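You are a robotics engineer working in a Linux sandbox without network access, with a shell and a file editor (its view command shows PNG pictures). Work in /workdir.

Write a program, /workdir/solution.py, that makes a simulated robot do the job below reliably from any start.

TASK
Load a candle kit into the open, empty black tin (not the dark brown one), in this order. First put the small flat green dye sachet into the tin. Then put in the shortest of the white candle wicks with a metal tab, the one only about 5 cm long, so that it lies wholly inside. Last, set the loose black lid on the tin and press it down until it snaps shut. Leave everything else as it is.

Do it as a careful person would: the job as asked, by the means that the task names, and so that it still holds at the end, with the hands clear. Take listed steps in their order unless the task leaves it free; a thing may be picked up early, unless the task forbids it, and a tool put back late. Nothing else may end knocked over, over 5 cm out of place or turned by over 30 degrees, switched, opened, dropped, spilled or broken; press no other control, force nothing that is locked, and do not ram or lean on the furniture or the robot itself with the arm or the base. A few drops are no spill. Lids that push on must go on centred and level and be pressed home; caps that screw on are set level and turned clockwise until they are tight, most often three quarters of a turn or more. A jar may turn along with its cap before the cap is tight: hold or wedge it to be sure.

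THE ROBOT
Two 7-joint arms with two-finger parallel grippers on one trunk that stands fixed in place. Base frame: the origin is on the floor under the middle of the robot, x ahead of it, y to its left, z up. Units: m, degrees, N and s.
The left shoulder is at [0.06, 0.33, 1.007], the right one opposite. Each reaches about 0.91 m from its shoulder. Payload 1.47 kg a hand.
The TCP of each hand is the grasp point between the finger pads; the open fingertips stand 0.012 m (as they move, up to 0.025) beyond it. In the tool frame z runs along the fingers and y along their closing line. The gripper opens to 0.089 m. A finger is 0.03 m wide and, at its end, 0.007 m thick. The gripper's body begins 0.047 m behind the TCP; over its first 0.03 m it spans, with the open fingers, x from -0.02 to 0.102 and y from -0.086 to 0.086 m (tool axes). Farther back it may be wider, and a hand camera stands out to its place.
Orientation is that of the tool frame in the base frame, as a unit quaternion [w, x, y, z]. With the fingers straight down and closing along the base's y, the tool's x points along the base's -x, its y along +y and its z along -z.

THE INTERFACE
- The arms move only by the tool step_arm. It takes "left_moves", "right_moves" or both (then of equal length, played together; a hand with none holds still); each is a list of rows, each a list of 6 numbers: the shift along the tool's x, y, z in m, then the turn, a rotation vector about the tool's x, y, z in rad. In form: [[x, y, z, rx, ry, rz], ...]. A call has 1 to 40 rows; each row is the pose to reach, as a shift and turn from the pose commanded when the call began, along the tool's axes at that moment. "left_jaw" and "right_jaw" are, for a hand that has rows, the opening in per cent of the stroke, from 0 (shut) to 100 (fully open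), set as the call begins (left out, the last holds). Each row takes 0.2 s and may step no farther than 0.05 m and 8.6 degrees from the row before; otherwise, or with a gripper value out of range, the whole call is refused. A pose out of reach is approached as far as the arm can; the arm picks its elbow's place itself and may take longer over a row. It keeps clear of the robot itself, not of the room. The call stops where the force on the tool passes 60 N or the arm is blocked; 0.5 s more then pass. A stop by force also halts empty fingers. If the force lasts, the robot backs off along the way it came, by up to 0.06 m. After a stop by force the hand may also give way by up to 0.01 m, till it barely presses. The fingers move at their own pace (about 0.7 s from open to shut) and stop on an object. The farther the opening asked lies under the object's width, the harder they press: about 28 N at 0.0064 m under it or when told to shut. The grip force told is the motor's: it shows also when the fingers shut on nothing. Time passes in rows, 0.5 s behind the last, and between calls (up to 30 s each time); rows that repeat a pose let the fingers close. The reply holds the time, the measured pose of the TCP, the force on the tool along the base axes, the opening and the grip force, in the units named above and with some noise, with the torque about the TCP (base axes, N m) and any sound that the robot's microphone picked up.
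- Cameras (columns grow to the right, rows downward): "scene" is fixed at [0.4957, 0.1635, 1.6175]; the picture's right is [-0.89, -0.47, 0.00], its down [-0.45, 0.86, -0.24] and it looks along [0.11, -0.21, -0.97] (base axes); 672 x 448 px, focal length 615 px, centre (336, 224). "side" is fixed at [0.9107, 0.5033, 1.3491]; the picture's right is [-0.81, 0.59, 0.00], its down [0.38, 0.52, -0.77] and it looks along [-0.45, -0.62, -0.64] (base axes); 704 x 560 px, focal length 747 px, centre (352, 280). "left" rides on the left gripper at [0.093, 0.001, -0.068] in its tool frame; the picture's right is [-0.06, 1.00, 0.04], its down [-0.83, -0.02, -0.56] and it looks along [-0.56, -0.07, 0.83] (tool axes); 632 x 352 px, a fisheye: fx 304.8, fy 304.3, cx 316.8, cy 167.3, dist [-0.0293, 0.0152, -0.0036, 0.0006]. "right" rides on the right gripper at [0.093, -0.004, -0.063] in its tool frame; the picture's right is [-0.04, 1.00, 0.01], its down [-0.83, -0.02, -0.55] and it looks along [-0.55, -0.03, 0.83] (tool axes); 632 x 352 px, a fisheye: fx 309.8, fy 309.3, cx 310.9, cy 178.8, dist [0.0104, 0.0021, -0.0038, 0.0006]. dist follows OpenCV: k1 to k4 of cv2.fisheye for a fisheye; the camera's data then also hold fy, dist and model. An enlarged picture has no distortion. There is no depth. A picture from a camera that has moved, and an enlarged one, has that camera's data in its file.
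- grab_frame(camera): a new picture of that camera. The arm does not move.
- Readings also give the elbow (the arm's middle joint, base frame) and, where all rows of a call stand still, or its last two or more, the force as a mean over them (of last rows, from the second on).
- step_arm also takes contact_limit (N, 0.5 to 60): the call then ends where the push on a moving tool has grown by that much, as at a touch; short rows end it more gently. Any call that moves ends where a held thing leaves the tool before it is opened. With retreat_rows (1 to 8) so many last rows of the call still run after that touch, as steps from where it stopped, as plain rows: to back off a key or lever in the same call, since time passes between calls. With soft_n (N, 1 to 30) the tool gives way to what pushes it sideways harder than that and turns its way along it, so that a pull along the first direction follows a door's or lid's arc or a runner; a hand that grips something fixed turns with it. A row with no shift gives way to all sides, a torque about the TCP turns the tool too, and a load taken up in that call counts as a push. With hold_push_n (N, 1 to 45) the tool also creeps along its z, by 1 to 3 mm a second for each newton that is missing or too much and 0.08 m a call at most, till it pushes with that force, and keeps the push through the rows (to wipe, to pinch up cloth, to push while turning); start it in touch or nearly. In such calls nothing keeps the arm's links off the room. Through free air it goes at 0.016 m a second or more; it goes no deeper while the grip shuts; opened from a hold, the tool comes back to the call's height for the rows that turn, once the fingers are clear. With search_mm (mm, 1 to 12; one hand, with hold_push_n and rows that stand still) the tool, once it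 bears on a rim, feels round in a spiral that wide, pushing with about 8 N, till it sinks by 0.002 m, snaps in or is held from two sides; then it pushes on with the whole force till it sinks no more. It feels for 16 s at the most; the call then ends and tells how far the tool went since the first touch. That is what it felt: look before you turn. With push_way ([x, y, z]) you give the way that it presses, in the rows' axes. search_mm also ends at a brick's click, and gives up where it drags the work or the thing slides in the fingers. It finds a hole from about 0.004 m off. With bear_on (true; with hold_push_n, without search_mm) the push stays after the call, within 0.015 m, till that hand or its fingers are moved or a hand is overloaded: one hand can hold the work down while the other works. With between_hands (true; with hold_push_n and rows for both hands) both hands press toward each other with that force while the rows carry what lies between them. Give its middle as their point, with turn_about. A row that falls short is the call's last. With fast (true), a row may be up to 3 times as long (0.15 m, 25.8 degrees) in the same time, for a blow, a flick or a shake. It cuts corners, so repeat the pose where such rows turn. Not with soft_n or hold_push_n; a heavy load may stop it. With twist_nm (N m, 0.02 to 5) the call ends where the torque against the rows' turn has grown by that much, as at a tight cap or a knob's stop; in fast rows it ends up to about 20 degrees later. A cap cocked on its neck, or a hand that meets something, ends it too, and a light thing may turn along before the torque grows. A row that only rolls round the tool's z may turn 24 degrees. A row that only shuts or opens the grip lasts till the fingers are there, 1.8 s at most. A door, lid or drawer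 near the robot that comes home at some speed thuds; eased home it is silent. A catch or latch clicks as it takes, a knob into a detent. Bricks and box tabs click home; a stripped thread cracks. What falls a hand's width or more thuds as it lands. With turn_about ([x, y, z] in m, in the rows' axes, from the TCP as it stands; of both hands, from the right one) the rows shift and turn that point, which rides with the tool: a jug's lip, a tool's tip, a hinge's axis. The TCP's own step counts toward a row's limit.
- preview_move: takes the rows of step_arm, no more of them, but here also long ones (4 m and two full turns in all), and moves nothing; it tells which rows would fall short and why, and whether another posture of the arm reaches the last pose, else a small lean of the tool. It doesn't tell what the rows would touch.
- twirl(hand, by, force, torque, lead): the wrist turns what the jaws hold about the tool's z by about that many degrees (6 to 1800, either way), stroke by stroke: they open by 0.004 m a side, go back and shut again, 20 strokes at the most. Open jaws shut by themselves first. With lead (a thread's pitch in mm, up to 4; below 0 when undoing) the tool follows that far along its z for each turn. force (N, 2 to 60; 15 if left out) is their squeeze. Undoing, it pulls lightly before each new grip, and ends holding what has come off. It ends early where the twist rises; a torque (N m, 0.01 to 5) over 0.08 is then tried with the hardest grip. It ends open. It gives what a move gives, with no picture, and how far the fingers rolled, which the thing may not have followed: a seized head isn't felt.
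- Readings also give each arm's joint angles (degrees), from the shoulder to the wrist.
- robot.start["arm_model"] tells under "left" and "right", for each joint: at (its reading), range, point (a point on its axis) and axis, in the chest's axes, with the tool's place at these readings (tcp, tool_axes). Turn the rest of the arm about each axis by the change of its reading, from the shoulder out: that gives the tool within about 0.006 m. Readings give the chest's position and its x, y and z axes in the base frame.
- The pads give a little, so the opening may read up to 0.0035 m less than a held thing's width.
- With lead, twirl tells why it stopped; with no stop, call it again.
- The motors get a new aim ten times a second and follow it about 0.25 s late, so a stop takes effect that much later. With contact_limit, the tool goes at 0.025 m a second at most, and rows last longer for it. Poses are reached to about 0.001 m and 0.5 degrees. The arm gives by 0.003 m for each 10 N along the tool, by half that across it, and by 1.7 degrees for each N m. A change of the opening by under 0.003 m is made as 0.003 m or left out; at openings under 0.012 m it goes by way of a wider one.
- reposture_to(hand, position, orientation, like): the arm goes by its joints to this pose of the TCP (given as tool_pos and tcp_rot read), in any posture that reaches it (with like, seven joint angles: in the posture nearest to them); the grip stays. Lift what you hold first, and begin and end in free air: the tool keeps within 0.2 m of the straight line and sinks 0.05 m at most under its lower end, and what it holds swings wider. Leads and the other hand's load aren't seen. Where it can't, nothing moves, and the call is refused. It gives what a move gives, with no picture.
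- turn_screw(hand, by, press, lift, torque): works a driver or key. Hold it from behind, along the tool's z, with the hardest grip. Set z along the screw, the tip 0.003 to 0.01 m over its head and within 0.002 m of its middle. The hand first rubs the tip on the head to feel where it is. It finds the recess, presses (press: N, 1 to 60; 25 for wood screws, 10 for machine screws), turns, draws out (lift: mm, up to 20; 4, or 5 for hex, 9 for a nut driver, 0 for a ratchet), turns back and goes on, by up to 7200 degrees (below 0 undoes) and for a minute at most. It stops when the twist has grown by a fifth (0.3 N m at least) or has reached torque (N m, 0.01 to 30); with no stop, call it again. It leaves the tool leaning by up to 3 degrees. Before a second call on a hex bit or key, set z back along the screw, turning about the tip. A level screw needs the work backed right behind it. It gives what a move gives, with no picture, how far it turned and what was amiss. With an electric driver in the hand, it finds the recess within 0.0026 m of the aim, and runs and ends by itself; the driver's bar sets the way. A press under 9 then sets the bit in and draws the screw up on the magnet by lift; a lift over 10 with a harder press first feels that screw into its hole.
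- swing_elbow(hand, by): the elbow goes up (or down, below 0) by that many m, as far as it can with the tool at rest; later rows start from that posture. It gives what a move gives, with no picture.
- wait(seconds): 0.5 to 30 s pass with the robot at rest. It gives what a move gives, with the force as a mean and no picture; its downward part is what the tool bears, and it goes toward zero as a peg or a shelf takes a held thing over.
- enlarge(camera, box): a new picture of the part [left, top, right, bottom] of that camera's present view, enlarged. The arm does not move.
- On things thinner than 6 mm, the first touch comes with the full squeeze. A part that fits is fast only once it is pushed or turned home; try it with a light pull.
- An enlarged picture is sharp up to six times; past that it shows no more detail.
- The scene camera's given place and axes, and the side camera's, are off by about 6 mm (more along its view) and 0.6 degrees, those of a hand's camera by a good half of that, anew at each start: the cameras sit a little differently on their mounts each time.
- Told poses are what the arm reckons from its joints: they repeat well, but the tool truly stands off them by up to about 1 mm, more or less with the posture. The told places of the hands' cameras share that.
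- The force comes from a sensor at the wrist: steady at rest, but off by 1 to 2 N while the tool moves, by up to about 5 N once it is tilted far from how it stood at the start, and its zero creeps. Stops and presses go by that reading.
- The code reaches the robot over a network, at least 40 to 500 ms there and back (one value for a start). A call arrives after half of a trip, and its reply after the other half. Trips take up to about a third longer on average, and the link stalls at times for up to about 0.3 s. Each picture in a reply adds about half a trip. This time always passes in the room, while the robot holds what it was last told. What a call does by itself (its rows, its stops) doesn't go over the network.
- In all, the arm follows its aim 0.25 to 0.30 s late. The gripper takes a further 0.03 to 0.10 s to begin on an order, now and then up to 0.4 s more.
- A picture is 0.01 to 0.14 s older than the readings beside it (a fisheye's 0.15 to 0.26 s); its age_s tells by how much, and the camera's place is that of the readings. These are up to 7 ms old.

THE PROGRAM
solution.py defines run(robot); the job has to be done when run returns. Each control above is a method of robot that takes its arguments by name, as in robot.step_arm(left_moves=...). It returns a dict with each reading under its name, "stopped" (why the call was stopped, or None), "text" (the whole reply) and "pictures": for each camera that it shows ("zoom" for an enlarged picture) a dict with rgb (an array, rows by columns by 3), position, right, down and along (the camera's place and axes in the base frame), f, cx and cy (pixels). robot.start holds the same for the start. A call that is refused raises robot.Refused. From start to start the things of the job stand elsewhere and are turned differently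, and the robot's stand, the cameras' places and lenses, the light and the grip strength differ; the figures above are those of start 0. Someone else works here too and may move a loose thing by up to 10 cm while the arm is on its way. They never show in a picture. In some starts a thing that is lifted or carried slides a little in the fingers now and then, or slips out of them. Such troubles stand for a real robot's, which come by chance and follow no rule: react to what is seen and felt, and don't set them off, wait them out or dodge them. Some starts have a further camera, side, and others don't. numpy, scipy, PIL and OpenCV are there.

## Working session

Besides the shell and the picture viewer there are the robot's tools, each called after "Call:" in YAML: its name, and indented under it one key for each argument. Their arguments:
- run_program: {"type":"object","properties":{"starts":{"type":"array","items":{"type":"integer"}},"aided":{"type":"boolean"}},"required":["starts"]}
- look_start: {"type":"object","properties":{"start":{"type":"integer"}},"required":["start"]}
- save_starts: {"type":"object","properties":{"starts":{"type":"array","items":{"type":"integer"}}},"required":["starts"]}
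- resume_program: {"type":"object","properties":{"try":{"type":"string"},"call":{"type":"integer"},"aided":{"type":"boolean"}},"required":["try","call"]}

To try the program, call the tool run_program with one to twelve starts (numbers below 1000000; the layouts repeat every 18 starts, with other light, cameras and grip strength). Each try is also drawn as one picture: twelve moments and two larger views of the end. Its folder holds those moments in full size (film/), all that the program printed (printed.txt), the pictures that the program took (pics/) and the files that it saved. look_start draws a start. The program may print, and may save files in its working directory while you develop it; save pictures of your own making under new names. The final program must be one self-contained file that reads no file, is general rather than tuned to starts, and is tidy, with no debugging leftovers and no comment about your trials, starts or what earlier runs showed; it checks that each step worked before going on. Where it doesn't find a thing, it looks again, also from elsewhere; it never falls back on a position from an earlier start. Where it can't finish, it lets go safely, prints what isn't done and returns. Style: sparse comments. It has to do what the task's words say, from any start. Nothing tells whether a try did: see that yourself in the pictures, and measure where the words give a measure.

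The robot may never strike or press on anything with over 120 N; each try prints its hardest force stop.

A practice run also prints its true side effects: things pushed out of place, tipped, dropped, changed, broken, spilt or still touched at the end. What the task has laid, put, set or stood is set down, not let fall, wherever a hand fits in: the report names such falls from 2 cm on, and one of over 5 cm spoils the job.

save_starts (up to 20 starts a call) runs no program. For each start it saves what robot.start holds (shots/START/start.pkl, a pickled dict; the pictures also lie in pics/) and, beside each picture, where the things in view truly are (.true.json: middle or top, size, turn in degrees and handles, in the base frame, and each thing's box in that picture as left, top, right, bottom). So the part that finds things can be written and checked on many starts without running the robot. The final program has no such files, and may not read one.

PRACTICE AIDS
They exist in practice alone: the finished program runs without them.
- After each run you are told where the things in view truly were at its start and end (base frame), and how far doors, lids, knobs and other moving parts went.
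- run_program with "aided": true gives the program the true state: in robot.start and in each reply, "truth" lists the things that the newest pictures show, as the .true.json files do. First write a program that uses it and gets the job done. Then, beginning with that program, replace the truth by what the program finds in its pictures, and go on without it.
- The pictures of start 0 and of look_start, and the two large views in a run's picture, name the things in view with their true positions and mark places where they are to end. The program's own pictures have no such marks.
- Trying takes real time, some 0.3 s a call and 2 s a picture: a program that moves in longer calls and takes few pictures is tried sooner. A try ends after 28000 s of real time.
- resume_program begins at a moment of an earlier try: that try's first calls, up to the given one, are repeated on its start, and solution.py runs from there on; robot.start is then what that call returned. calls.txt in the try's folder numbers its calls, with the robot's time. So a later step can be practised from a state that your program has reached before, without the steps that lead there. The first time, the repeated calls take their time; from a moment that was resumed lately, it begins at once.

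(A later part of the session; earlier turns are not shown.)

```bash
cd /workdir && sed -n 1,620p dev/main.py
```

```text
"""Loads a candle kit: the dye sachet and the short wick go into the black tin, then its lid is pressed shut."""
import contextlib
import itertools
from dataclasses import dataclass, replace

import cv2
import numpy as np
from scipy import ndimage, sparse
from scipy.optimize import least_squares
from scipy.spatial.transform import Rotation

UP = np.array([0.0, 0.0, 1.0])
LEVEL = 1 - UP
STROKE = 0.0889
REACH = 0.88
WORKSPACE = np.array([[0.2, -1.1], [1.0, 1.1]])
ELBOW_UP = [-12, -30, 0, 135, 0, 74, 0]
ATTEMPTS = 8

# Outlines, as (radius, height) circles, and full heights, in units of the thing's radius.
OUTLINE = {"tin": [(1, 0.8), (0.958, 1.08)], "lid": [(1, 0.03), (0.965, 0.27), (0.943, 0.335)]}
HEIGHT = {"tin": 1.11, "lid": 0.35, "wick": 0.5, "sachet": 0.15}
# How a lid can rest askew on the tin: its offset and its drop below the rim, in radii, and its slope.
ASKEW = [(0.3, 0.05, 0.3), (0.6, 0.14, 0.47), (0.9, 0.29, 0.65),
         (0.75, 0.25, 1.4), (0.9, 0.37, 1), (1.2, 0.5, 0.7), (1.67, 0.66, 0.49)]


class Stuck(Exception):
    pass


# ---------------------------------------------------------------- geometry

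def unit(v):
    return v / np.linalg.norm(v, axis=-1, keepdims=True)


def apart(a, b):
    return np.linalg.norm((a - b)[..., :2], axis=-1)


def heading(v):
    return np.degrees(np.arctan2(v[1], v[0]))


def toward(yaw):
    yaw = np.radians(yaw)
    return np.stack([np.cos(yaw), np.sin(yaw), 0 * yaw], -1)


def ring(middle, radius, count=36):
    return middle + radius * toward(np.linspace(0, 360, count, endpoint=False))


def grid(low, high, cell, z):
    x, y = np.meshgrid(np.arange(low[0], high[0], cell), np.arange(low[1], high[1], cell))
    return np.dstack([x, y, np.full_like(x, z)])


def fingertip(opening, x=0.0):
    """A point of the tool frame, level with the fingers' ends."""
    beyond = np.interp(opening, [0, 0.013, 0.027, 0.045, 0.062, 0.076, 0.089],
                       [0.0241, 0.0248, 0.0248, 0.0235, 0.0204, 0.0169, 0.0121])
    return np.array([x, 0, beyond])


def outside_hand(points, opening):
    """How far points of the tool frame lie outside the hand's envelope."""
    x, y, back = points[:, 0], np.abs(points[:, 1]), fingertip(opening)[2] - points[:, 2]
    side = opening / 2 + np.interp(back, [0.005, 0.007, 0.042, 0.066], [0.007, 0.012, 0.019, 0.048])
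    front = np.interp(-points[:, 2], [0.02, 0.046, 0.047], [0.016, 0.025, 0.11])
    rear = np.interp(back, [0.045, 0.07, 0.09, 0.105], [0.016, 0.025, 0.03, 0.06])
    return np.max([y - side, x - front, -x - rear, -back], 0)


@dataclass
class Pose:
    """A TCP pose: the camera's side faces `yaw`, and the fingers lean that way from straight down by `tilt`."""
    pos: np.ndarray
    yaw: float
    tilt: float

    @classmethod
    def putting(cls, tool_point, place, yaw, tilt):
        return cls(place - cls(place, yaw, tilt).rot @ tool_point, yaw, tilt)

    @property
    def rot(self):
        return Rotation.from_euler("ZXY", [self.yaw, 180, self.tilt], degrees=True).as_matrix()

    def __add__(self, shift):
        return replace(self, pos=self.pos + shift)

    def __sub__(self, shift):
        return replace(self, pos=self.pos - shift)

    def at(self, tool_points):
        return self.pos + tool_points @ self.rot.T

    def back(self, distance):
        return self - distance * self.rot[:, 2]

    def steps_to(self, other, count):
        steps = np.linspace([*self.pos, self.yaw, self.tilt], [*other.pos, other.yaw, other.tilt], count + 1)
        return [Pose(step[:3], *step[3:]) for step in steps[1:]]


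@dataclass
class Thing:
    """`pos` is the middle of the underside, `size` the length or diameter; it falls toward `yaw` by `slope`."""
    kind: str
    pos: np.ndarray
    size: float
    score: float
    yaw: float = 0.0
    width: float = 0.0
    slope: float = 0.0

    @property
    def radius(self):
        return self.size / 2

    @property
    def top(self):
        return self.pos + HEIGHT[self.kind] * self.radius * UP


@dataclass
class Grasp:
    """At `pose` the fingers end level with the thing's underside, which lies at the tool's `point`."""
    thing: Thing
    pose: Pose
    point: np.ndarray
    opening: float
    closing: float
    cost: float


# ---------------------------------------------------------------- pictures

def blur(image, sigma):
    return cv2.GaussianBlur(image, (0, 0), sigma)


def morph(image, operation, radius):
    disc = cv2.getStructuringElement(cv2.MORPH_ELLIPSE, (2 * round(radius) + 1,) * 2)
    return cv2.morphologyEx(image, operation, disc)


def undistort(picture):
    """A hand camera's fisheye picture as a pinhole one, with the open fingers marked as hidden."""
    lens = np.array([[picture["f"], 0, picture["cx"]], [0, picture["fy"], picture["cy"]], [0, 0, 1]])
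    flat = np.array([[330.0, 0, 399.5], [0, 330, 239.5], [0, 0, 1]])
    maps = cv2.fisheye.initUndistortRectifyMap(lens, np.array(picture["dist"], float), np.eye(3), flat,
                                               (800, 480), cv2.CV_32FC1)
    rgb = cv2.remap(picture["rgb"], *maps, cv2.INTER_CUBIC, borderMode=cv2.BORDER_REPLICATE)
    rows, columns = np.indices(rgb.shape[:2])
    across, below = np.abs(columns - 399.5) / 330, (rows - 239.5) / 330
    fingers = (below > 0.1) & (across > 0.24) & (across < 0.42 + 0.9 * below)
    hidden = fingers | (maps[1] < 0) | (maps[1] > len(picture["rgb"]) - 1)
    return dict(picture, rgb=rgb, f=330.0, cx=400, cy=240, hidden=hidden)


class View:
    """A pinhole picture with its camera; `mount` corrects the camera's told pose."""

    def __init__(self, picture, mount=np.zeros(6)):
        self.rgb, self.f, self.hidden = picture["rgb"], picture["f"], picture.get("hidden", False)
        self.centre = np.array([picture["cx"], picture["cy"]]) - 0.5
        told = Rotation.from_matrix([picture[key] for key in ("right", "down", "along")])
        self.axes = (Rotation.from_rotvec(mount[3:]) * told).as_matrix()
        self.pos = picture["position"] + mount[:3] @ self.axes

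    def project(self, points):
        v = (points - self.pos) @ self.axes.T
        return v[..., :2] / np.maximum(v[..., 2:], 1e-3) * self.f + self.centre

    def rays(self, pixels):
        return unit(np.c_[(pixels - self.centre) / self.f, np.ones(len(pixels))] @ self.axes)

    def sample(self, points, image=None):
        """The picture's values at a 2-D array of points, NaN where it doesn't show them."""
        image = (self.rgb if image is None else image).astype(np.float32)
        image[self.hidden] = np.nan
        return cv2.remap(image, self.project(points).astype(np.float32), None, cv2.INTER_LINEAR,
                         borderValue=(np.nan,) * 4)


class Plan:
    """A view redrawn to scale on a level plane: columns run along x, rows along y."""

    def __init__(self, view, z, cell=None):
        self.cell = cell or np.clip((view.pos[2] - z) / view.f, 0.0003, 0.0008)
        coarse = grid(*WORKSPACE, 0.01, z)
        shown = coarse[np.isfinite(view.sample(coarse)[..., 0]), :2]
        shown = shown if len(shown) else WORKSPACE[:1]
        self.low = shown.min(0) - 0.01
        rgb = view.sample(grid(self.low, shown.max(0) + 0.01, self.cell, z))
        self.seen = ndimage.binary_erosion(np.isfinite(rgb[..., 0]))
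        self.rgb = np.nan_to_num(rgb)

    def filter(self, image, operation, radius):
        return morph(image, operation, radius / self.cell)

    def patches(self, mask, shortest, longest):
        """For each wholly seen patch of about that extent: its cells, the cells round it, and its points."""
        _, labels, stats, _ = cv2.connectedComponentsWithStats(mask.astype(np.uint8))
        sides, margin = stats[1:, 2:4] * self.cell, round(0.01 / self.cell)
        for label in 1 + np.flatnonzero((np.hypot(*sides.T) > shortest) & (sides.max(1) < longest)):
            left, top, width, height, _ = stats[label]
            corner = np.maximum([top - margin, left - margin], 0)
            patch = labels[corner[0]:top + height + margin, corner[1]:left + width + margin] == label
            gap = ndimage.distance_transform_edt(~ndimage.binary_fill_holes(patch)) * self.cell
            inside, around = np.argwhere(gap == 0) + corner, np.argwhere((gap > 0.003) & (gap < 0.007)) + corner
            if len(around) and self.seen[tuple((np.argwhere(gap < 0.004) + corner).T)].all():
                yield tuple(inside.T), tuple(around.T), self.low + self.cell * inside[:, ::-1]


# ---------------------------------------------------------------- surveying

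def tracks(pictures):
    """Features seen in three or more pictures: picture index, pixel and track number of each sighting."""
    sift = cv2.SIFT_create(1200, contrastThreshold=0.012, enable_precise_upscale=True)
    found = [sift.detectAndCompute(cv2.cvtColor(p["rgb"], cv2.COLOR_RGB2GRAY), None) for p in pictures]
    pixel = np.array([key.pt for keys, _ in found for key in keys])
    owner = np.array([i for i, (keys, _) in enumerate(found) for _ in keys])
    first, views, links = np.searchsorted(owner, range(len(found))), [View(p) for p in pictures], []
    for i, j in itertools.combinations(np.flatnonzero(np.bincount(owner) > 1), 2):
        pairs = cv2.BFMatcher().knnMatch(found[i][1], found[j][1], k=2)
        a, b = np.array([(m.queryIdx + first[i], m.trainIdx + first[j]) for m, n in pairs
                         if m.distance < 0.75 * n.distance], int).reshape(-1, 2).T
        normal = unit(np.cross(views[i].rays(pixel[a]), views[j].rays(pixel[b])))
        meet = np.abs(normal @ (views[i].pos - views[j].pos)) < 0.015
        links.append(np.c_[a, b][meet & (np.linalg.norm(pixel[a] - pixel[b], axis=1) > 3)])
    links = np.concatenate(links)
    graph = sparse.coo_matrix((np.ones(len(links)), links.T), (len(pixel),) * 2)
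    track = sparse.csgraph.connected_components(graph, directed=False)[1]
    keep = np.bincount(np.unique(np.c_[track, owner], axis=0)[:, 0])[track] >= 3
    return owner[keep], pixel[keep], np.unique(track[keep], return_inverse=True)[1]


def calibrate(pictures):
    """The mounting error of a hand camera: the one with which its pictures agree best."""
    owner, pixel, track = tracks(pictures)
    spread = np.r_[[0.003] * 3, [0.006] * 3]

    def misses(mount):
        origin, ray = np.zeros((2, len(pixel), 3))
        for i, picture in enumerate(pictures):
            view = View(picture, mount)
            origin[owner == i], ray[owner == i] = view.pos, view.rays(pixel[owner == i])
        across = np.eye(3) - ray[:, :, None] * ray[:, None, :]
        a, b = np.tile(1e-9 * np.eye(3), (track.max() + 1, 1, 1)), np.zeros((track.max() + 1, 3, 1))
        np.add.at(a, track, across)
        np.add.at(b, track, across @ origin[..., None])
        points = np.linalg.solve(a, b)[..., 0]
        return (across @ unit(points[track] - origin)[..., None])[..., 0]

    mount = np.zeros(6)
    for limit in (0.03, 0.006, 0.003):
        good = ndimage.maximum(np.linalg.norm(misses(mount), axis=1), track, track) < limit
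        mount = spread * least_squares(lambda x: np.r_[misses(x * spread)[good].ravel() / 0.002, x],
                                       mount / spread, loss="soft_l1").x
    return mount


def table_height(views, middle):
    """The height at which the views agree best on the table's faint grain, or None if they don't agree."""
    grains = []
    for view in views:
        grey = view.rgb.mean(2, np.float32)
        grain = blur(np.log(grey + 25), 1.5) - blur(np.log(grey + 25), 4)
        faint = ndimage.maximum_filter(np.abs(grain), 17) < 0.032
        grains.append(grain * faint * (grey > 0.6 * np.median(grey)))
    heights = middle[2] + np.arange(-0.2, 0.2, 0.002)
    points, agreement = grid(middle - 0.3, middle + 0.3, 0.003, 0), []
    for height in heights:
        samples = np.nan_to_num([view.sample(points + height * UP, grain) for view, grain in zip(views, grains)])
        agreement.append((samples.sum(0) ** 2).sum() / ((samples ** 2).sum() + 1e-9) - 1)
    return heights[np.argmax(agreement)] if max(agreement) > 0.5 else None


def relief(views, middle):
    """Points on the edges and markings of whatever stands on the table, by a sweep over heights."""
    details = []
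    for view in views:
        image = np.log(view.rgb.astype(np.float32) + 25)
        detail = blur(image, 0.8) - blur(image, 2.5)
        details.append(detail / np.sqrt(blur((detail ** 2).sum(2), 4) + 0.012 ** 2)[..., None])
    heights = middle[2] + np.arange(-0.006, 0.13, 0.002)
    points, agreement = grid(middle - 0.28, middle + 0.28, 0.0013, 0), []
    for height in heights:
        samples = np.array([view.sample(points + height * UP, detail) for view, detail in zip(views, details)])
        count = np.isfinite(samples[..., 0]).sum(0)
        samples[~np.isfinite(samples)] = 0
        own, total = np.einsum("vijc,vijc->ij", samples, samples), samples.sum(0)
        shared = blur(np.einsum("ijc,ijc->ij", total, total) - own, 2.5)
        agreement.append((shared / (count - 1).clip(2) / (blur(own, 2.5) + 0.15 * count.clip(4)))[::2, ::2])
    agreement = np.array(agreement)
    peak = (agreement > 0.5) & (agreement >= ndimage.maximum_filter1d(agreement, 15, axis=0))
    backed = ndimage.uniform_filter(peak.astype(np.float32), 5) > 10 / 5 ** 3
    level, row, column = np.nonzero(peak & backed & (heights > middle[2] + 0.007)[:, None, None])
    return points[2 * row, 2 * column] + heights[level, None] * UP


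def bare_table(view, places):
    """The picture's pixels that have the colour which prevails round the given places."""
    samples = view.sample(np.array([ring(place, 0.05) for place in places])).reshape(-1, 3)
    samples = samples[np.isfinite(samples[:, 0])]
    if not len(samples):
        return np.full(view.rgb.shape[:2], np.nan)
    table, rgb = np.median(samples, 0) + 5, blur(view.rgb, 1) + 5.0
    hue = table / table.sum()
    off = np.linalg.norm(rgb / rgb.sum(2, keepdims=True) - hue, axis=2)
    return (off < 0.55 * np.linalg.norm(hue - 1 / 3)) & (rgb.sum(2) > 0.55 * table.sum())


# ---------------------------------------------------------------- finding things

def distinct(things):
    kept = []
    for thing in sorted(things, key=lambda thing: -thing.score):
        if all(apart(thing.pos, other.pos) > 0.02 for other in kept):
            kept.append(thing)
    return kept


def find_discs(view, z, kind):
    """Black discs of the size of the tin and its lid, taken for `kind` and to stand at height z."""
    plan = Plan(view, z + 0.03 * HEIGHT[kind], 0.0015)
    value = plan.rgb.max(2)
    around = cv2.dilate(cv2.medianBlur(value.astype(np.uint8), 15), np.ones((55, 55))) + 1.0
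    black = np.clip((0.36 - value / around) / 0.12, 0, 1) * plan.seen
    other = (1 - black) * plan.seen * (value > 30)
    distance = np.hypot(*np.mgrid[-32:33, -32:33]) * plan.cell

    def share(image, inner, outer):
        band = ((distance >= inner) & (distance < outer)).astype(np.float32)
        return cv2.filter2D(image.astype(np.float32), -1, band / band.sum(), borderType=cv2.BORDER_CONSTANT)

    radii = np.arange(0.025, 0.043, 0.0015)
    scores = np.array([share(black, r - 0.012, r - 0.001) ** 2 * share(other, r + 0.002, r + 0.007) for r in radii])
    neutral = share(np.abs(plan.rgb[..., 0] - plan.rgb[..., 2]) < 14, 0.018, 0.027) > 0.5
    score = scores.max(0)
    peaks = np.argwhere((score > 0.38) & (score >= ndimage.maximum_filter(score, 9)) & neutral)
    return distinct(Thing(kind, np.r_[plan.low + plan.cell * np.array([column, row]), z],
                          2 * radii[scores[:, row, column].argmax()], score[row, column]) for row, column in peaks)


def fit_round(view, thing, shift=0.005, rise=0.0, growth=0.003, lean=0.0, band=0.008):
    """Fits the tin or lid to its outline, within about these bounds; the score is the share of it that is seen."""
    step = 0.5 * np.linalg.norm(thing.top - view.pos) / view.f
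    radii = thing.radius + np.arange(-band - 0.008, band + 0.012, step)
    points = np.stack([ring(thing.top, radius, 120) for radius in radii], 1)
    rays = unit(points - view.pos)
    brightening = np.nan_to_num(ndimage.gaussian_filter1d(view.sample(points, view.rgb.max(2)), 2, axis=1, order=1))
    spread = np.array([shift, shift, rise, growth, lean, lean])

    def beyond(rays, x):
        change = x * spread
        radius, axis = thing.radius + change[3], unit(np.r_[change[4:], 1] + thing.slope * toward(thing.yaw))
        reach, gaps = rays / (rays @ axis)[..., None], []
        for size, height in OUTLINE[thing.kind]:
            middle = thing.pos + change[:3] + axis * height * radius - view.pos
            gaps.append(np.linalg.norm(reach * (middle @ axis) - middle, axis=-1) - size * radius)
        return np.min(gaps, 0)

    x = np.zeros(6)
    for width in (band, band / 2, max(0.0015, 4 * step)):
        near = brightening * (np.abs(beyond(rays, x)) < width)
        edge = rays[np.arange(len(rays)), near.argmax(1)][near.max(1) > 3]
        x = least_squares(lambda x: np.r_[beyond(edge, x) / max(width / 8, step), x], x, loss="cauchy").x
    score = (np.abs(beyond(edge, x)) < max(0.0005, 2 * step)).sum() / len(rays)
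    return replace(thing, pos=thing.pos + (x * spread)[:3], size=thing.size + 2 * x[3] * growth, score=score)


def fit_askew(view, tin, lid):
    """The lid, if it lies off-centre on the tin's rim, hangs from it or leans on it."""
    guesses = [replace(lid, pos=tin.top + tin.radius * (offset * toward(yaw) - drop * UP), yaw=yaw, slope=slope)
               for yaw in range(0, 360, 15) for offset, drop, slope in ASKEW]
    fits = [fit_round(view, guess, growth=0.0005, lean=0.08) for guess in guesses]
    return max((fit for fit in fits if fit.score > 0.5 and 0.2 < apart(fit.pos, tin.pos) / tin.radius < 1.9),
               key=lambda fit: fit.score, default=None)


def find_sachets(view, z):
    """Filled rectangles of some 3 cm that are greener than what lies round them."""
    plan = Plan(view, z + 0.002)
    rgb, found = blur(plan.rgb, 0.0005 / plan.cell) + 5, []
    for share, lowest in ((rgb[..., 1] / rgb.sum(2), 0.34), (rgb[..., 1] / rgb[..., :2].sum(2), 0.42)):
        share = plan.filter(plan.filter(share, cv2.MORPH_CLOSE, 0.001), cv2.MORPH_OPEN, 0.002)
        for level in lowest + np.arange(0, 0.13, 0.01):
            for inside, around, points in plan.patches(share > level, 0.03, 0.06):
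                middle, sides, yaw = cv2.minAreaRect(points.astype(np.float32))
                fill = len(points) * plan.cell ** 2 / np.prod(np.add(sides, plan.cell))
                red, green, blue = np.median(rgb[inside], 0)
                contrast = min(np.median(share[inside]) - level, level - np.percentile(share[around], 70))
                score = contrast * fill ** 4
                if (min(sides) > 0.02 and 0.026 < max(sides) < 0.046 and fill > 0.75 and score > 0.006
                        and 0.68 < green / red < 1.3 and blue < 0.78 * green and green > 40):
                    found.append(Thing("sachet", np.r_[middle, z], max(sides), score,
                                       yaw + 90 * (sides[1] > sides[0]), min(sides)))
    return distinct(found)


def find_wicks(view, z):
    """Thin pale lines of some 5 cm with both ends free."""
    plan = Plan(view, z + 0.003)
    rgb, found = np.log(blur(plan.rgb, max(0.0004 / plan.cell, 1.1)) + 30), []
    ridge = plan.filter(rgb[..., 1:].min(2) - 0.6 * rgb[..., 0], cv2.MORPH_TOPHAT, 0.0035)
    for level in 0.035 * 1.4 ** np.arange(8):
        for inside, around, points in plan.patches(ridge > level, 0.033, 0.064):
            axes = np.linalg.svd(points - points.mean(0), full_matrices=False)[2]
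            along, across = axes @ (points - points.mean(0)).T
            curve = np.polyfit(along, across, 2)
            length, width, bow = np.ptp(along), 4 * np.median(np.abs(across - np.polyval(curve, along))), abs(curve[0])
            clutter = np.percentile(np.abs(rgb[around] - np.median(rgb[around], 0)).max(1), 80)
            contrast = min(np.median(ridge[inside]) - level, level - np.percentile(ridge[around], 97))
            score = contrast / (clutter + 0.05) ** 2 * np.exp(-((length - 0.048) / 0.02) ** 2) * min(1, 0.2 + bow / 6)
            _, green, blue = colour = np.median(plan.rgb[inside], 0)
            white = green > 0.85 * blue and (plan.cell > 0.0004 or colour.min() > 0.55 * colour.max())
            if white and 0.033 < length < 0.064 and width < 0.005 and bow < 13 and score > 0.25:
                middle = points.mean(0) + axes[0] * (along.min() + along.max()) / 2
                found.append(Thing("wick", np.r_[middle, z], length, score, heading(axes[0])))
    return distinct(found)


def find_crumbs(view, thing):
    """The middles of the small pale grains that lie on the table round a thing."""
    plan, crumbs = Plan(view, thing.pos[2] + 0.002), []
    pale = np.log(blur(plan.rgb[..., 2], 1) + 30)
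    table = np.median(pale[plan.seen])
    for inside, around, points in plan.patches(plan.filter(pale, cv2.MORPH_TOPHAT, 0.004) > 0.15, 0.001, 0.009):
        crumb = np.r_[points.mean(0), thing.pos[2] + extent(points) / 2]
        along, across = np.abs(toward(thing.yaw + np.array([0, 90])) @ (crumb - thing.pos))
        beside = along > thing.radius or across > thing.width / 2
        if beside and pale[inside].max() > max(np.percentile(pale[around], 80), table) + 0.26:
            crumbs.append(crumb)
    return np.reshape(crumbs, (-1, 3))


def find(kind, view, z):
    if kind in OUTLINE:
        return find_discs(view, z, kind)
    return find_sachets(view, z) if kind == "sachet" else find_wicks(view, z)


def contents(view, tin):
    """What shows inside a round outline: the green area, and the points of the longest pale line."""
    cell = 0.0004
    points = grid(tin.pos - 1.2 * tin.radius, tin.pos + 1.2 * tin.radius, cell, tin.pos[2] + 0.007)
    _, green, blue = blur(np.nan_to_num(view.sample(points)), 1.2).transpose(2, 0, 1)
    within = apart(points, tin.pos) < 0.93 * tin.radius
    dye = within & (green - blue > np.percentile((green - blue)[within], 20) + 8)
    pale = within & (morph(np.log(blue + 10), cv2.MORPH_TOPHAT, 7) > 0.22) & (blue > 0.55 * green)
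    labels, count = ndimage.label(ndimage.binary_opening(pale, np.ones((3, 3))))
    lines = [points[labels == label + 1] for label in range(count)]
    return dye.sum() * cell ** 2, max(lines, key=extent, default=tin.pos[None])


def extent(points):
    return 2 * cv2.minEnclosingCircle(points[:, :2].astype(np.float32))[1]


# ---------------------------------------------------------------- the arms

class Arm:
    """One arm with its hand camera. `pose` is where it was last told to go."""

    def __init__(self, robot, name):
        self.robot, self.name, self.reply, self.sounds = robot, name, robot.start, ""
        self.shoulder = np.add(robot.start["chest position"], robot.start["arm_model"][name]["point"][0])
        self.lens, self.mount = robot.start["pictures"][name], None
        pos, rot = self.measured()
        camera = View(self.lens)
        self.eye, self.eye_axes = (camera.pos - pos) @ rot, camera.axes @ rot
        rest = np.array([0.38, 0.4 * np.sign(self.shoulder[1]), pos[2]])
        self.rest = Pose(rest, self.facing(rest), 0)
        self.pose = self.rot = None

    def read(self, key):
        return np.array(self.reply[f"{self.name}_{key}"])

    def measured(self):
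        return self.read("tool_pos"), Rotation.from_quat(np.roll(self.read("tcp_rot"), -1)).as_matrix()

    def where(self, tool_points):
        pos, rot = self.measured()
        return pos + tool_points @ rot.T

    def in_tool(self, place):
        pos, rot = self.measured()
        return (place - pos) @ rot

    def facing(self, place):
        return heading(place - self.shoulder)

    def slack(self, pose):
        """How much farther the wrist could be from the shoulder at this pose."""
        axis = pose.rot[:, 2]
        wrist = pose.pos - 0.247 * axis - self.shoulder
        return 0.649 - np.hypot(wrist @ axis, np.linalg.norm(np.cross(wrist, axis)) - 0.076)

    def upright(self, tool_point, place, tilt=0):
        """The pose that puts a tool point at a place, leaning out no more than the reach calls for."""
        poses = [Pose.putting(tool_point, place, self.facing(place), t) for t in range(tilt, 42, 2)]
        return next((pose for pose in poses if self.slack(pose) > 0.015), poses[-1])

    def viewpoint(self, place, yaw, tilt):
        pose = Pose.putting(self.eye, place, yaw, tilt)
        while self.slack(pose) < 0.02 and apart(pose.pos, self.shoulder) > 0.3:
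            pose += -0.01 * toward(self.facing(pose.pos))
        return pose

    def park(self):
        if self.pose is self.rest:
            return
        if self.pose is not None:
            rise = self.rest.pos[2] - 0.05 - self.pose.pos[2]
            self.move(self.pose + rise * UP - 0.08 * toward(self.facing(self.pose.pos)))
        turn = np.roll(Rotation.from_matrix(self.rest.rot).as_quat(), 1)
        self.reply = self.robot.reposture_to(hand=self.name, position=self.rest.pos.tolist(),
                                             orientation=turn.tolist(), like=ELBOW_UP)
        self.pose, self.rot = self.rest, self.rest.rot

    def move(self, goal, opening=None, step=0.04, settle=0, **options):
        """Goes straight to the goal and tells whether it got there."""
        turn = np.hypot(goal.yaw - self.pose.yaw, goal.tilt - self.pose.tilt)
        if turn > 120:
            return all(self.move(pose, opening, step, settle, **options) for pose in self.pose.steps_to(goal, 2))
        start, count = self.pose, np.ceil(max(np.linalg.norm(goal.pos - self.pose.pos) / step, turn / 7))
        poses = start.steps_to(goal, int(np.clip(count, 1, 40 - settle))) + [goal] * settle
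        options[f"{self.name}_moves"] = [
            np.r_[(pose.pos - start.pos) @ self.rot, Rotation.from_matrix(self.rot.T @ pose.rot).as_rotvec()].tolist()
            for pose in poses]
        if opening is not None:
            options[f"{self.name}_jaw"] = float(np.clip(100 * opening / STROKE, 0, 100))
        self.reply = self.robot.step_arm(**options)
        self.sounds += str(self.reply.get("heard", ""))
        if not self.reply["stopped"] and "out of reach" not in self.reply["text"]:
            self.pose, self.rot = goal, goal.rot
            return True
        self.adopt_measured_pose()
        return False

    def adopt_measured_pose(self):
        pos, self.rot = self.measured()
        yaw = self.pose.yaw + (heading(self.rot[:, 0]) - self.pose.yaw + 180) % 360 - 180
        self.pose = Pose(pos, yaw, np.degrees(np.arcsin(self.rot[2, 0])))

    def shove(self, way):
        """Pushes that way as hard as the arm can, then backs off."""
        self.move(self.pose, settle=11, hold_push_n=45, push_way=(way @ self.rot).tolist())
        self.move(self.pose - 0.05 * way, step=0.002, settle=3)
        self.adopt_measured_pose()

    def ease(self, goal, step=0.002, force=3):
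        return self.move(goal, step=step, contact_limit=force)

    def set_jaws(self, opening):
        self.move(self.pose, opening, settle=4)

    def wide_view(self):
        return undistort(self.robot.grab_frame(camera=self.name)["pictures"][self.name])

    def enlarged(self, middle, half):
        size = np.array(self.lens["rgb"].shape[1::-1])
        half = min(half, size[1] / 2)
        middle = np.clip(middle, half, size - half)
        box = np.r_[middle - half, middle + half].round().astype(int).tolist()
        return self.robot.enlarge(camera=self.name, box=box)["pictures"]["zoom"]

    def view_of(self, place, radius):
        v = self.eye_axes @ (self.in_tool(place) - self.eye)
        distance, f = np.linalg.norm(v), self.lens["f"]
        middle = unit(v[:2]) * np.arccos(v[2] / distance) * f + [self.lens["cx"], self.lens["cy"]]
        return View(self.enlarged(middle, np.arctan(radius / distance) * f), self.mount)


# ---------------------------------------------------------------- the job

class Job:
    def __init__(self, robot):
        self.robot = robot
        self.arms = [Arm(robot, "left"), Arm(robot, "right")]
        self.overhead = min(arm.rest.pos[2] for arm in self.arms) + 0.06
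        self.middle = np.array([0.65, 0, self.overhead - 0.36])
        self.clutter, self.ground = np.zeros((0, 3)), []
        self.known, self.seen_by, self.view, self.held = {}, {}, None, None
        self.chance = np.random.default_rng(0)

    @property
    def table(self):
        return self.middle[2]

    def set_table(self, z):
        for thing in self.known.values():
            thing.pos = thing.pos + (z - self.table) * UP
        self.middle[2] = z

    # ---- looking

    def fixed_views(self):
        self.arm.park()
        for name in ("scene", "side"):
            if name in self.robot.start["pictures"]:
                yield View(self.robot.grab_frame(camera=name)["pictures"][name])

    def sweeping_views(self):
        for aside, ahead in itertools.product((0, 0.2, -0.2), (-0.08, 0.1)):
            place = np.r_[self.middle[:2] + [ahead, aside], self.overhead]
            self.use(min(self.arms, key=lambda arm: apart(arm.shoulder, place) - 0.15 * (arm is self.arm)), place)
            self.travel(self.arm.viewpoint(place, self.arm.facing(place), 30), STROKE)
            yield View(self.arm.wide_view(), self.arm.mount)

    def sightings(self, kind, view, within=0.45):
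        return [thing for thing in find(kind, view, self.table) if apart(thing.pos, self.middle) < within
                and min(apart(thing.pos, arm.shoulder) for arm in self.arms) < REACH]
```

```bash
cd /workdir && sed -n 620,900p dev/main.py
```

```text
    def take_stock(self):
        for arm in self.arms:
            arm.park()
        for view in self.fixed_views():
            things = [thing for kind, count in (("lid", 2), ("sachet", 1), ("wick", 1))
                      for thing in self.sightings(kind, view, np.inf)[:count]]
            if things:
                self.middle = np.median([thing.pos for thing in things], 0)
            if len(things) > 2:
                break
        places = np.array([thing.pos for thing in things if apart(thing.pos, self.middle) < 0.35] or [self.middle])
        self.use(min(self.arms, key=lambda arm: apart(places, arm.shoulder).max()), *places)

    def use(self, arm, *places):
        if arm is not self.arm:
            self.arm.park()
            self.arm = arm
        if arm.mount is None:
            self.survey(np.array([*places, *(thing.pos for thing in self.known.values())]))

    def survey(self, places):
        """Calibrates the hand's camera and maps the table from six viewpoints."""
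        arm, wide, narrow = self.arm, [], []
        middle = (places.min(0) + places.max(0)) / 2 * LEVEL
        yaw = arm.facing(middle)
        for onward in (0.05, 0.12, -0.03):
            for ahead, aside, turn, tilt in ((0, 0.09, 70, 15), (0, 0.07, 0, 34), (-0.08, 0, 0, 42),
                                             (0.05, 0, 0, 34), (0, -0.07, 0, 34), (0, -0.09, -70, 15)):
                place = middle + (onward + ahead) * toward(yaw) + aside * toward(yaw + 90) + self.overhead * UP
                arm.move(arm.viewpoint(place, yaw + turn, tilt), STROKE, settle=4)
                wide.append(arm.wide_view())
                narrow.append(arm.enlarged([arm.lens["cx"], arm.lens["cy"]], np.inf))
            arm.mount = calibrate(narrow)
            z = table_height([View(picture, arm.mount) for picture in narrow], middle + self.table * UP)
            if z is not None:
                break
        else:
            raise Stuck("the table's height could not be measured")
        if not self.ground:
            self.set_table(z)
        views = [View(picture, arm.mount) for picture in wide]
        self.clutter = np.r_[self.clutter, relief(views, middle + 0.03 * toward(yaw) + self.table * UP)]
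        self.ground += [(view, bare_table(view, places * LEVEL + self.table * UP)) for view in views]
        for thing in self.known.values():
            self.remember(thing)

    def remember(self, thing):
        self.known[thing.kind] = thing
        own = (apart(self.clutter, thing.pos) < thing.radius + 0.009) & (self.clutter[:, 2] < thing.top[2] + 0.01)
        self.clutter = self.clutter[~own]

    def look_down(self, place, offset=0.0):
        arm, yaw = self.arm, self.arm.facing(place)
        self.travel(arm.viewpoint(place * LEVEL + (self.table + 0.23) * UP - offset * toward(yaw), yaw, 28), STROKE)
        return arm.view_of(place, 0.085)

    def measure(self, view, guess):
        things = find(guess.kind, view, guess.pos[2])
        if guess.kind in OUTLINE:
            things = [fit for fit in (fit_round(view, disc) for disc in things) if fit.score > 0.4]
        things = [thing for thing in things if apart(thing.pos, guess.pos) < 0.05]
        return max(things, key=lambda thing: thing.score, default=None)

    def confirm(self, thing):
        """Looks from aside: what isn't at the height it is taken for, as the lid for the tin, then seems to shift."""
        arm = self.arm
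        self.travel(arm.pose + 0.08 * toward(arm.facing(thing.pos) + 100))
        view = arm.view_of(thing.pos, 0.085)
        if thing.kind in OUTLINE:
            again = fit_round(view, thing)
            return again.score > 0.35 and apart(again.pos, thing.pos) < 0.0035
        again = self.measure(view, thing)
        return again is not None and apart(again.pos, thing.pos) < 0.007

    def inspect(self, guess):
        for offset in (0, 0.06):
            view = self.look_down(guess.pos, offset)
            thing = self.measure(view, guess)
            if thing and apart(thing.pos, guess.pos) > 0.025:
                view = self.look_down(thing.pos, offset)
                thing = self.measure(view, thing)
            if thing:
                self.view, last = view, self.known.get(thing.kind)
                familiar = last and apart(thing.pos, last.pos) < 0.02
                return thing if familiar or self.confirm(thing) else None

    def guesses(self, kind):
        if kind in self.known:
            yield self.known[kind]
        else:
            agreed = [thing for view, _ in self.ground[-5:-1] for thing in self.sightings(kind, view)]
            yield from distinct(replace(thing, score=self.likelihood(thing, agreed)) for thing in agreed)[:1]
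        for view in itertools.chain(self.fixed_views(), self.sweeping_views(), self.fixed_views()):
            yield from self.sightings(kind, view)[:3]

    def likelihood(self, thing, sightings):
        support = sum(other.score for other in sightings if apart(other.pos, thing.pos) < 0.015)
        if thing.kind in OUTLINE:
            heights = self.clutter[apart(self.clutter, thing.pos) < thing.radius + 0.005, 2] - self.table
            if (np.sum(np.abs(heights - 0.032) < 0.011) > 40) != (thing.kind == "tin"):
                support *= 0.1
        return support

    def locate(self, kind):
        """Finds a thing and measures it from close by, with the arm that suits it."""
        for guess in self.guesses(kind):
            taken = [thing.pos for other, thing in self.known.items() if other in OUTLINE and other != kind]
            if guess is not self.known.get(kind) and any(apart(guess.pos, pos) < 0.025 for pos in taken):
                continue
            self.use(min(self.arms, key=lambda arm: self.effort(arm, guess)), guess.pos)
            thing = self.inspect(guess)
            if thing:
                self.seen_by[kind] = self.arm
                self.remember(thing)
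                return thing
        raise Stuck(f"the {kind} was not found")

    # ---- planning

    def walls(self, skip):
        rounds = [thing for kind, thing in self.known.items() if kind in OUTLINE and kind != skip]
        rings = [ring(place, thing.radius) for thing in rounds for place in np.linspace(thing.pos, thing.top, 3)]
        return np.reshape(rings, (-1, 3))

    def hemmed_in(self, grasp):
        points = (self.walls(grasp.thing.kind) - grasp.pose.pos) @ grasp.pose.rot
        return np.any(outside_hand(points, grasp.opening) < 0)

    def crowding(self, poses, opening, skip):
        """How much of what stands on the table lies in the way of the hand and its load."""
        points, total = np.r_[self.clutter, self.walls(skip)], 0
        for pose in poses:
            gap = outside_hand((points - pose.pos) @ pose.rot, opening)
            if self.held:
                load = pose.at(self.held.point)
                beside = apart(points, load) - self.held.thing.radius
                gap = np.minimum(gap, np.maximum(beside, np.abs(points[:, 2] - load[2] - 0.006) - 0.008))
            total += np.clip(1 - gap / 0.003, 0, 3).sum()
        return total

    def covered(self, points):
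        """The share of these places at which something other than bare table was seen."""
        points = (points * LEVEL + self.table * UP).reshape(1, -1, 3)
        votes = np.concatenate([view.sample(points, bare) for view, bare in self.ground])
        return np.mean(np.nansum(votes, 0) < 0.6 * np.isfinite(votes).sum(0))

    def cramped(self, thing, place):
        near = sum(max(other.radius + thing.radius + 0.04 - apart(place, other.pos), 0)
                   for kind, other in self.known.items() if kind != thing.kind)
        far = max(apart(place, self.arm.shoulder), 0.75)
        return 3 * self.covered(ring(place, thing.radius + 0.01)) + 50 * near + 20 * far

    def strain(self, arm, pose):
        stretch = np.interp(arm.slack(pose), [-1, 0, 0.006, 0.025], [1000, 30, 1, 0])
        return stretch + np.interp(abs(pose.yaw - arm.facing(pose.pos)), [30, 95, 115], [0, 0.5, 30])

    def grasps(self, arm, thing):
        if thing.kind == "sachet":
            ways = [(turn, tilt, -0.012, span, span + 0.009, 0.4 * span, cost + abs(tilt - 25) / 10)
                    for turns, span, cost in (((90, 270), thing.size, 0), ((0, 180), thing.width, 1))
                    for turn in turns for tilt in (18, 25, 32)]
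        elif thing.kind == "wick":
            ways = [(turn, tilt, 0, 0.005, opening, 0, cost + tilt / 6) for turn in (0, 180) for tilt in (0, 8, 15)
                    for opening, cost in ((0.024, 0), (0.016, 0.5), (0.0125, 1.2))]
        else:
            ways = [(turn, tilt, -0.011, thing.size, thing.size + 0.014, thing.size - 0.009, abs(tilt - 28) / 12)
                    for turn in range(0, 360, 12) for tilt in (28, 34, 40)]
        facing = arm.facing(thing.pos)
        for turn, tilt, x, span, opening, closing, cost in ways:
            yaw = facing + (thing.yaw + turn - facing + 180) % 360 - 180
            if abs(yaw - facing) < 115:
                pose = Pose.putting(fingertip(span, x), thing.pos, yaw, tilt)
                pose += (thing.pos - pose.at(fingertip(span, -0.0155))) * UP
                if thing.kind == "sachet":  # A hand turned across the arm rolls as it bears on the table.
                    cost += max(abs(yaw - facing) - 35, 0) / 12
                cost += self.strain(arm, pose)
                yield Grasp(thing, pose, (thing.pos - pose.pos) @ pose.rot, opening, closing, cost)

    def effort(self, arm, thing):
        change = 0.8 * (arm is not self.arm)
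        if thing.kind == "tin":
            return change + 20 * max(apart(thing.pos, arm.shoulder) - 0.82, 0)
        at_tin = arm.upright(fingertip(0), self.known["tin"].pos, 14 if thing.kind == "wick" else 26)
        lean = max(at_tin.tilt - 14, 0) / 3 if thing.kind == "wick" else 0
        return change + min(grasp.cost for grasp in self.grasps(arm, thing)) + self.strain(arm, at_tin) + lean

    def hindrance(self, grasp, crumbs):
        side = grasp.opening / 2
        pad = grid([-0.018, side - 0.002], [0.019, side + 0.01], 0.003, fingertip(grasp.opening)[2])
        footing = self.covered(grasp.pose.at(np.r_[pad, pad * [1, -1, 1]]))
        crowding = self.crowding([grasp.pose], grasp.opening, grasp.thing.kind)
        gaps = outside_hand((crumbs - grasp.pose.pos) @ grasp.pose.rot, grasp.opening) - (crumbs[:, 2] - self.table)
        return 8 * footing + crowding / 15 + 3 * self.hemmed_in(grasp) + 5 * np.clip(1 - gaps / 0.003, 0, 1.5).sum()

    def travel(self, goal, opening=None):
        """Goes up, across and down to the goal, by the lowest way that is clear."""
        arm, start = self.arm, self.arm.pose
        width = max(arm.read("gripper_width"), opening or 0)
        skip = self.held and self.held.thing.kind

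        def route(extra, retreat):
            height = goal.pos[2] + extra
            lifted = start + (max(height - start.pos[2], 0) * UP - retreat * toward(start.yaw))
            return [start, lifted, goal + extra * UP, goal]

        def cost(way):
            corners = route(*way)
            poses = [pose for a, b in zip(corners, corners[1:])
                     for pose in a.steps_to(b, int(np.ceil(np.linalg.norm(a.pos - b.pos) / 0.015)))]
            too_far = min(map(arm.slack, corners[1:])) < 0
            return max(self.crowding(poses, width, skip), 15) + 300 * sum(way) + 1000 * too_far

        corners = route(*min(itertools.product((0, 0.02, 0.045, 0.08), (0, 0.025, 0.06)), key=cost))
        stops = [b for a, b in zip(corners, corners[1:]) if np.linalg.norm(a.pos - b.pos) > 0.008][:-1] + [goal]
        return all(arm.move(pose, opening, 0.015 if self.held else 0.04, 4 * (pose is goal)) for pose in stops)

    # ---- handling

    def withdraw(self):
        arm = self.arm
        arm.move(arm.pose + 0.006 * UP, step=0.003)
        arm.move(arm.pose.back(max(self.table + 0.09 - arm.pose.at(fingertip(0))[2], 0.02)), step=0.015)

    def gripping(self):
        width = self.arm.read("gripper_width")
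        if self.held.thing.kind == "wick":
            return 0.001 < width < 0.009
        return self.held.thing.kind == "sachet" or width > self.held.closing + 0.002

    def pick(self, thing, attempt):
        arm, crumbs = self.arm, find_crumbs(self.view, thing)
        grasp = min(self.grasps(arm, thing),
                    key=lambda way: way.cost + self.hindrance(way, crumbs) + self.chance.uniform(0, 0.6 * attempt))
        if arm.slack(grasp.pose) < 0 or self.hemmed_in(grasp):
            self.drag_clear(thing)
            return False
        if not self.reach_for(grasp):
            self.withdraw()
            self.drag_clear(self.locate(thing.kind))
            return False
        self.held, close = grasp, self.clasp if thing.kind == "lid" else self.pinch
        if close(grasp, attempt) and self.gripping():
            arm.move(grasp.pose + 0.008 * UP, step=0.003)
            return True
        self.let_go(grasp.opening)
        self.withdraw()
        return False

    def reach_for(self, grasp):
        """Lowers the open fingers round the thing and onto the table, whose height is corrected by that touch."""
        arm = self.arm
        self.travel(grasp.pose.back(0.1), grasp.opening)
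        if not arm.ease(grasp.pose + 0.009 * UP, 0.005, 4):
            return False
        arm.ease(grasp.pose - 0.014 * UP, 0.001, 2)
        error = arm.where(fingertip(grasp.opening, -0.0155))[2] - self.table
        if not -0.011 < error < 0.007:
            return False
        self.set_table(self.table + error)
        grasp.pose += error * UP
        return True

    def drag_clear(self, thing):
        """Slides a thing that is hemmed in to open ground, under one corner of the shut fingers."""
        arm, shift = self.arm, min(ring(0, 0.035, 16), key=lambda shift: self.cramped(thing, thing.pos + shift))
        pose = min((Pose.putting(fingertip(0, -0.0155), thing.top, arm.facing(thing.pos) + turn, tilt)
                    for turn in range(-90, 91, 30) for tilt in (15, 30, 45)),
                   key=lambda pose: self.crowding([pose], 0, thing.kind) / 5 + self.strain(arm, pose))
        if self.travel(pose + 0.07 * UP, 0) and not arm.ease(pose - 0.016 * UP, 0.002, 2):
            arm.move(arm.pose - 0.002 * UP)
            arm.ease(arm.pose + shift, 0.003, 8)
        self.withdraw()

    def pinch(self, grasp, attempt):
        """Shuts the fingers along the table, and tells whether they stayed down. The sachet arches up between them."""
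        arm, height = self.arm, self.arm.pose.pos[2]
        press = min(0.002 + 0.0005 * attempt, 0.0035) if grasp.thing.kind == "sachet" else -0.0005
        arm.move(grasp.pose + (height - press - grasp.pose.pos[2]) * UP, settle=1)
        arm.set_jaws(grasp.closing)
        if arm.read("grip_force") < 2:
```

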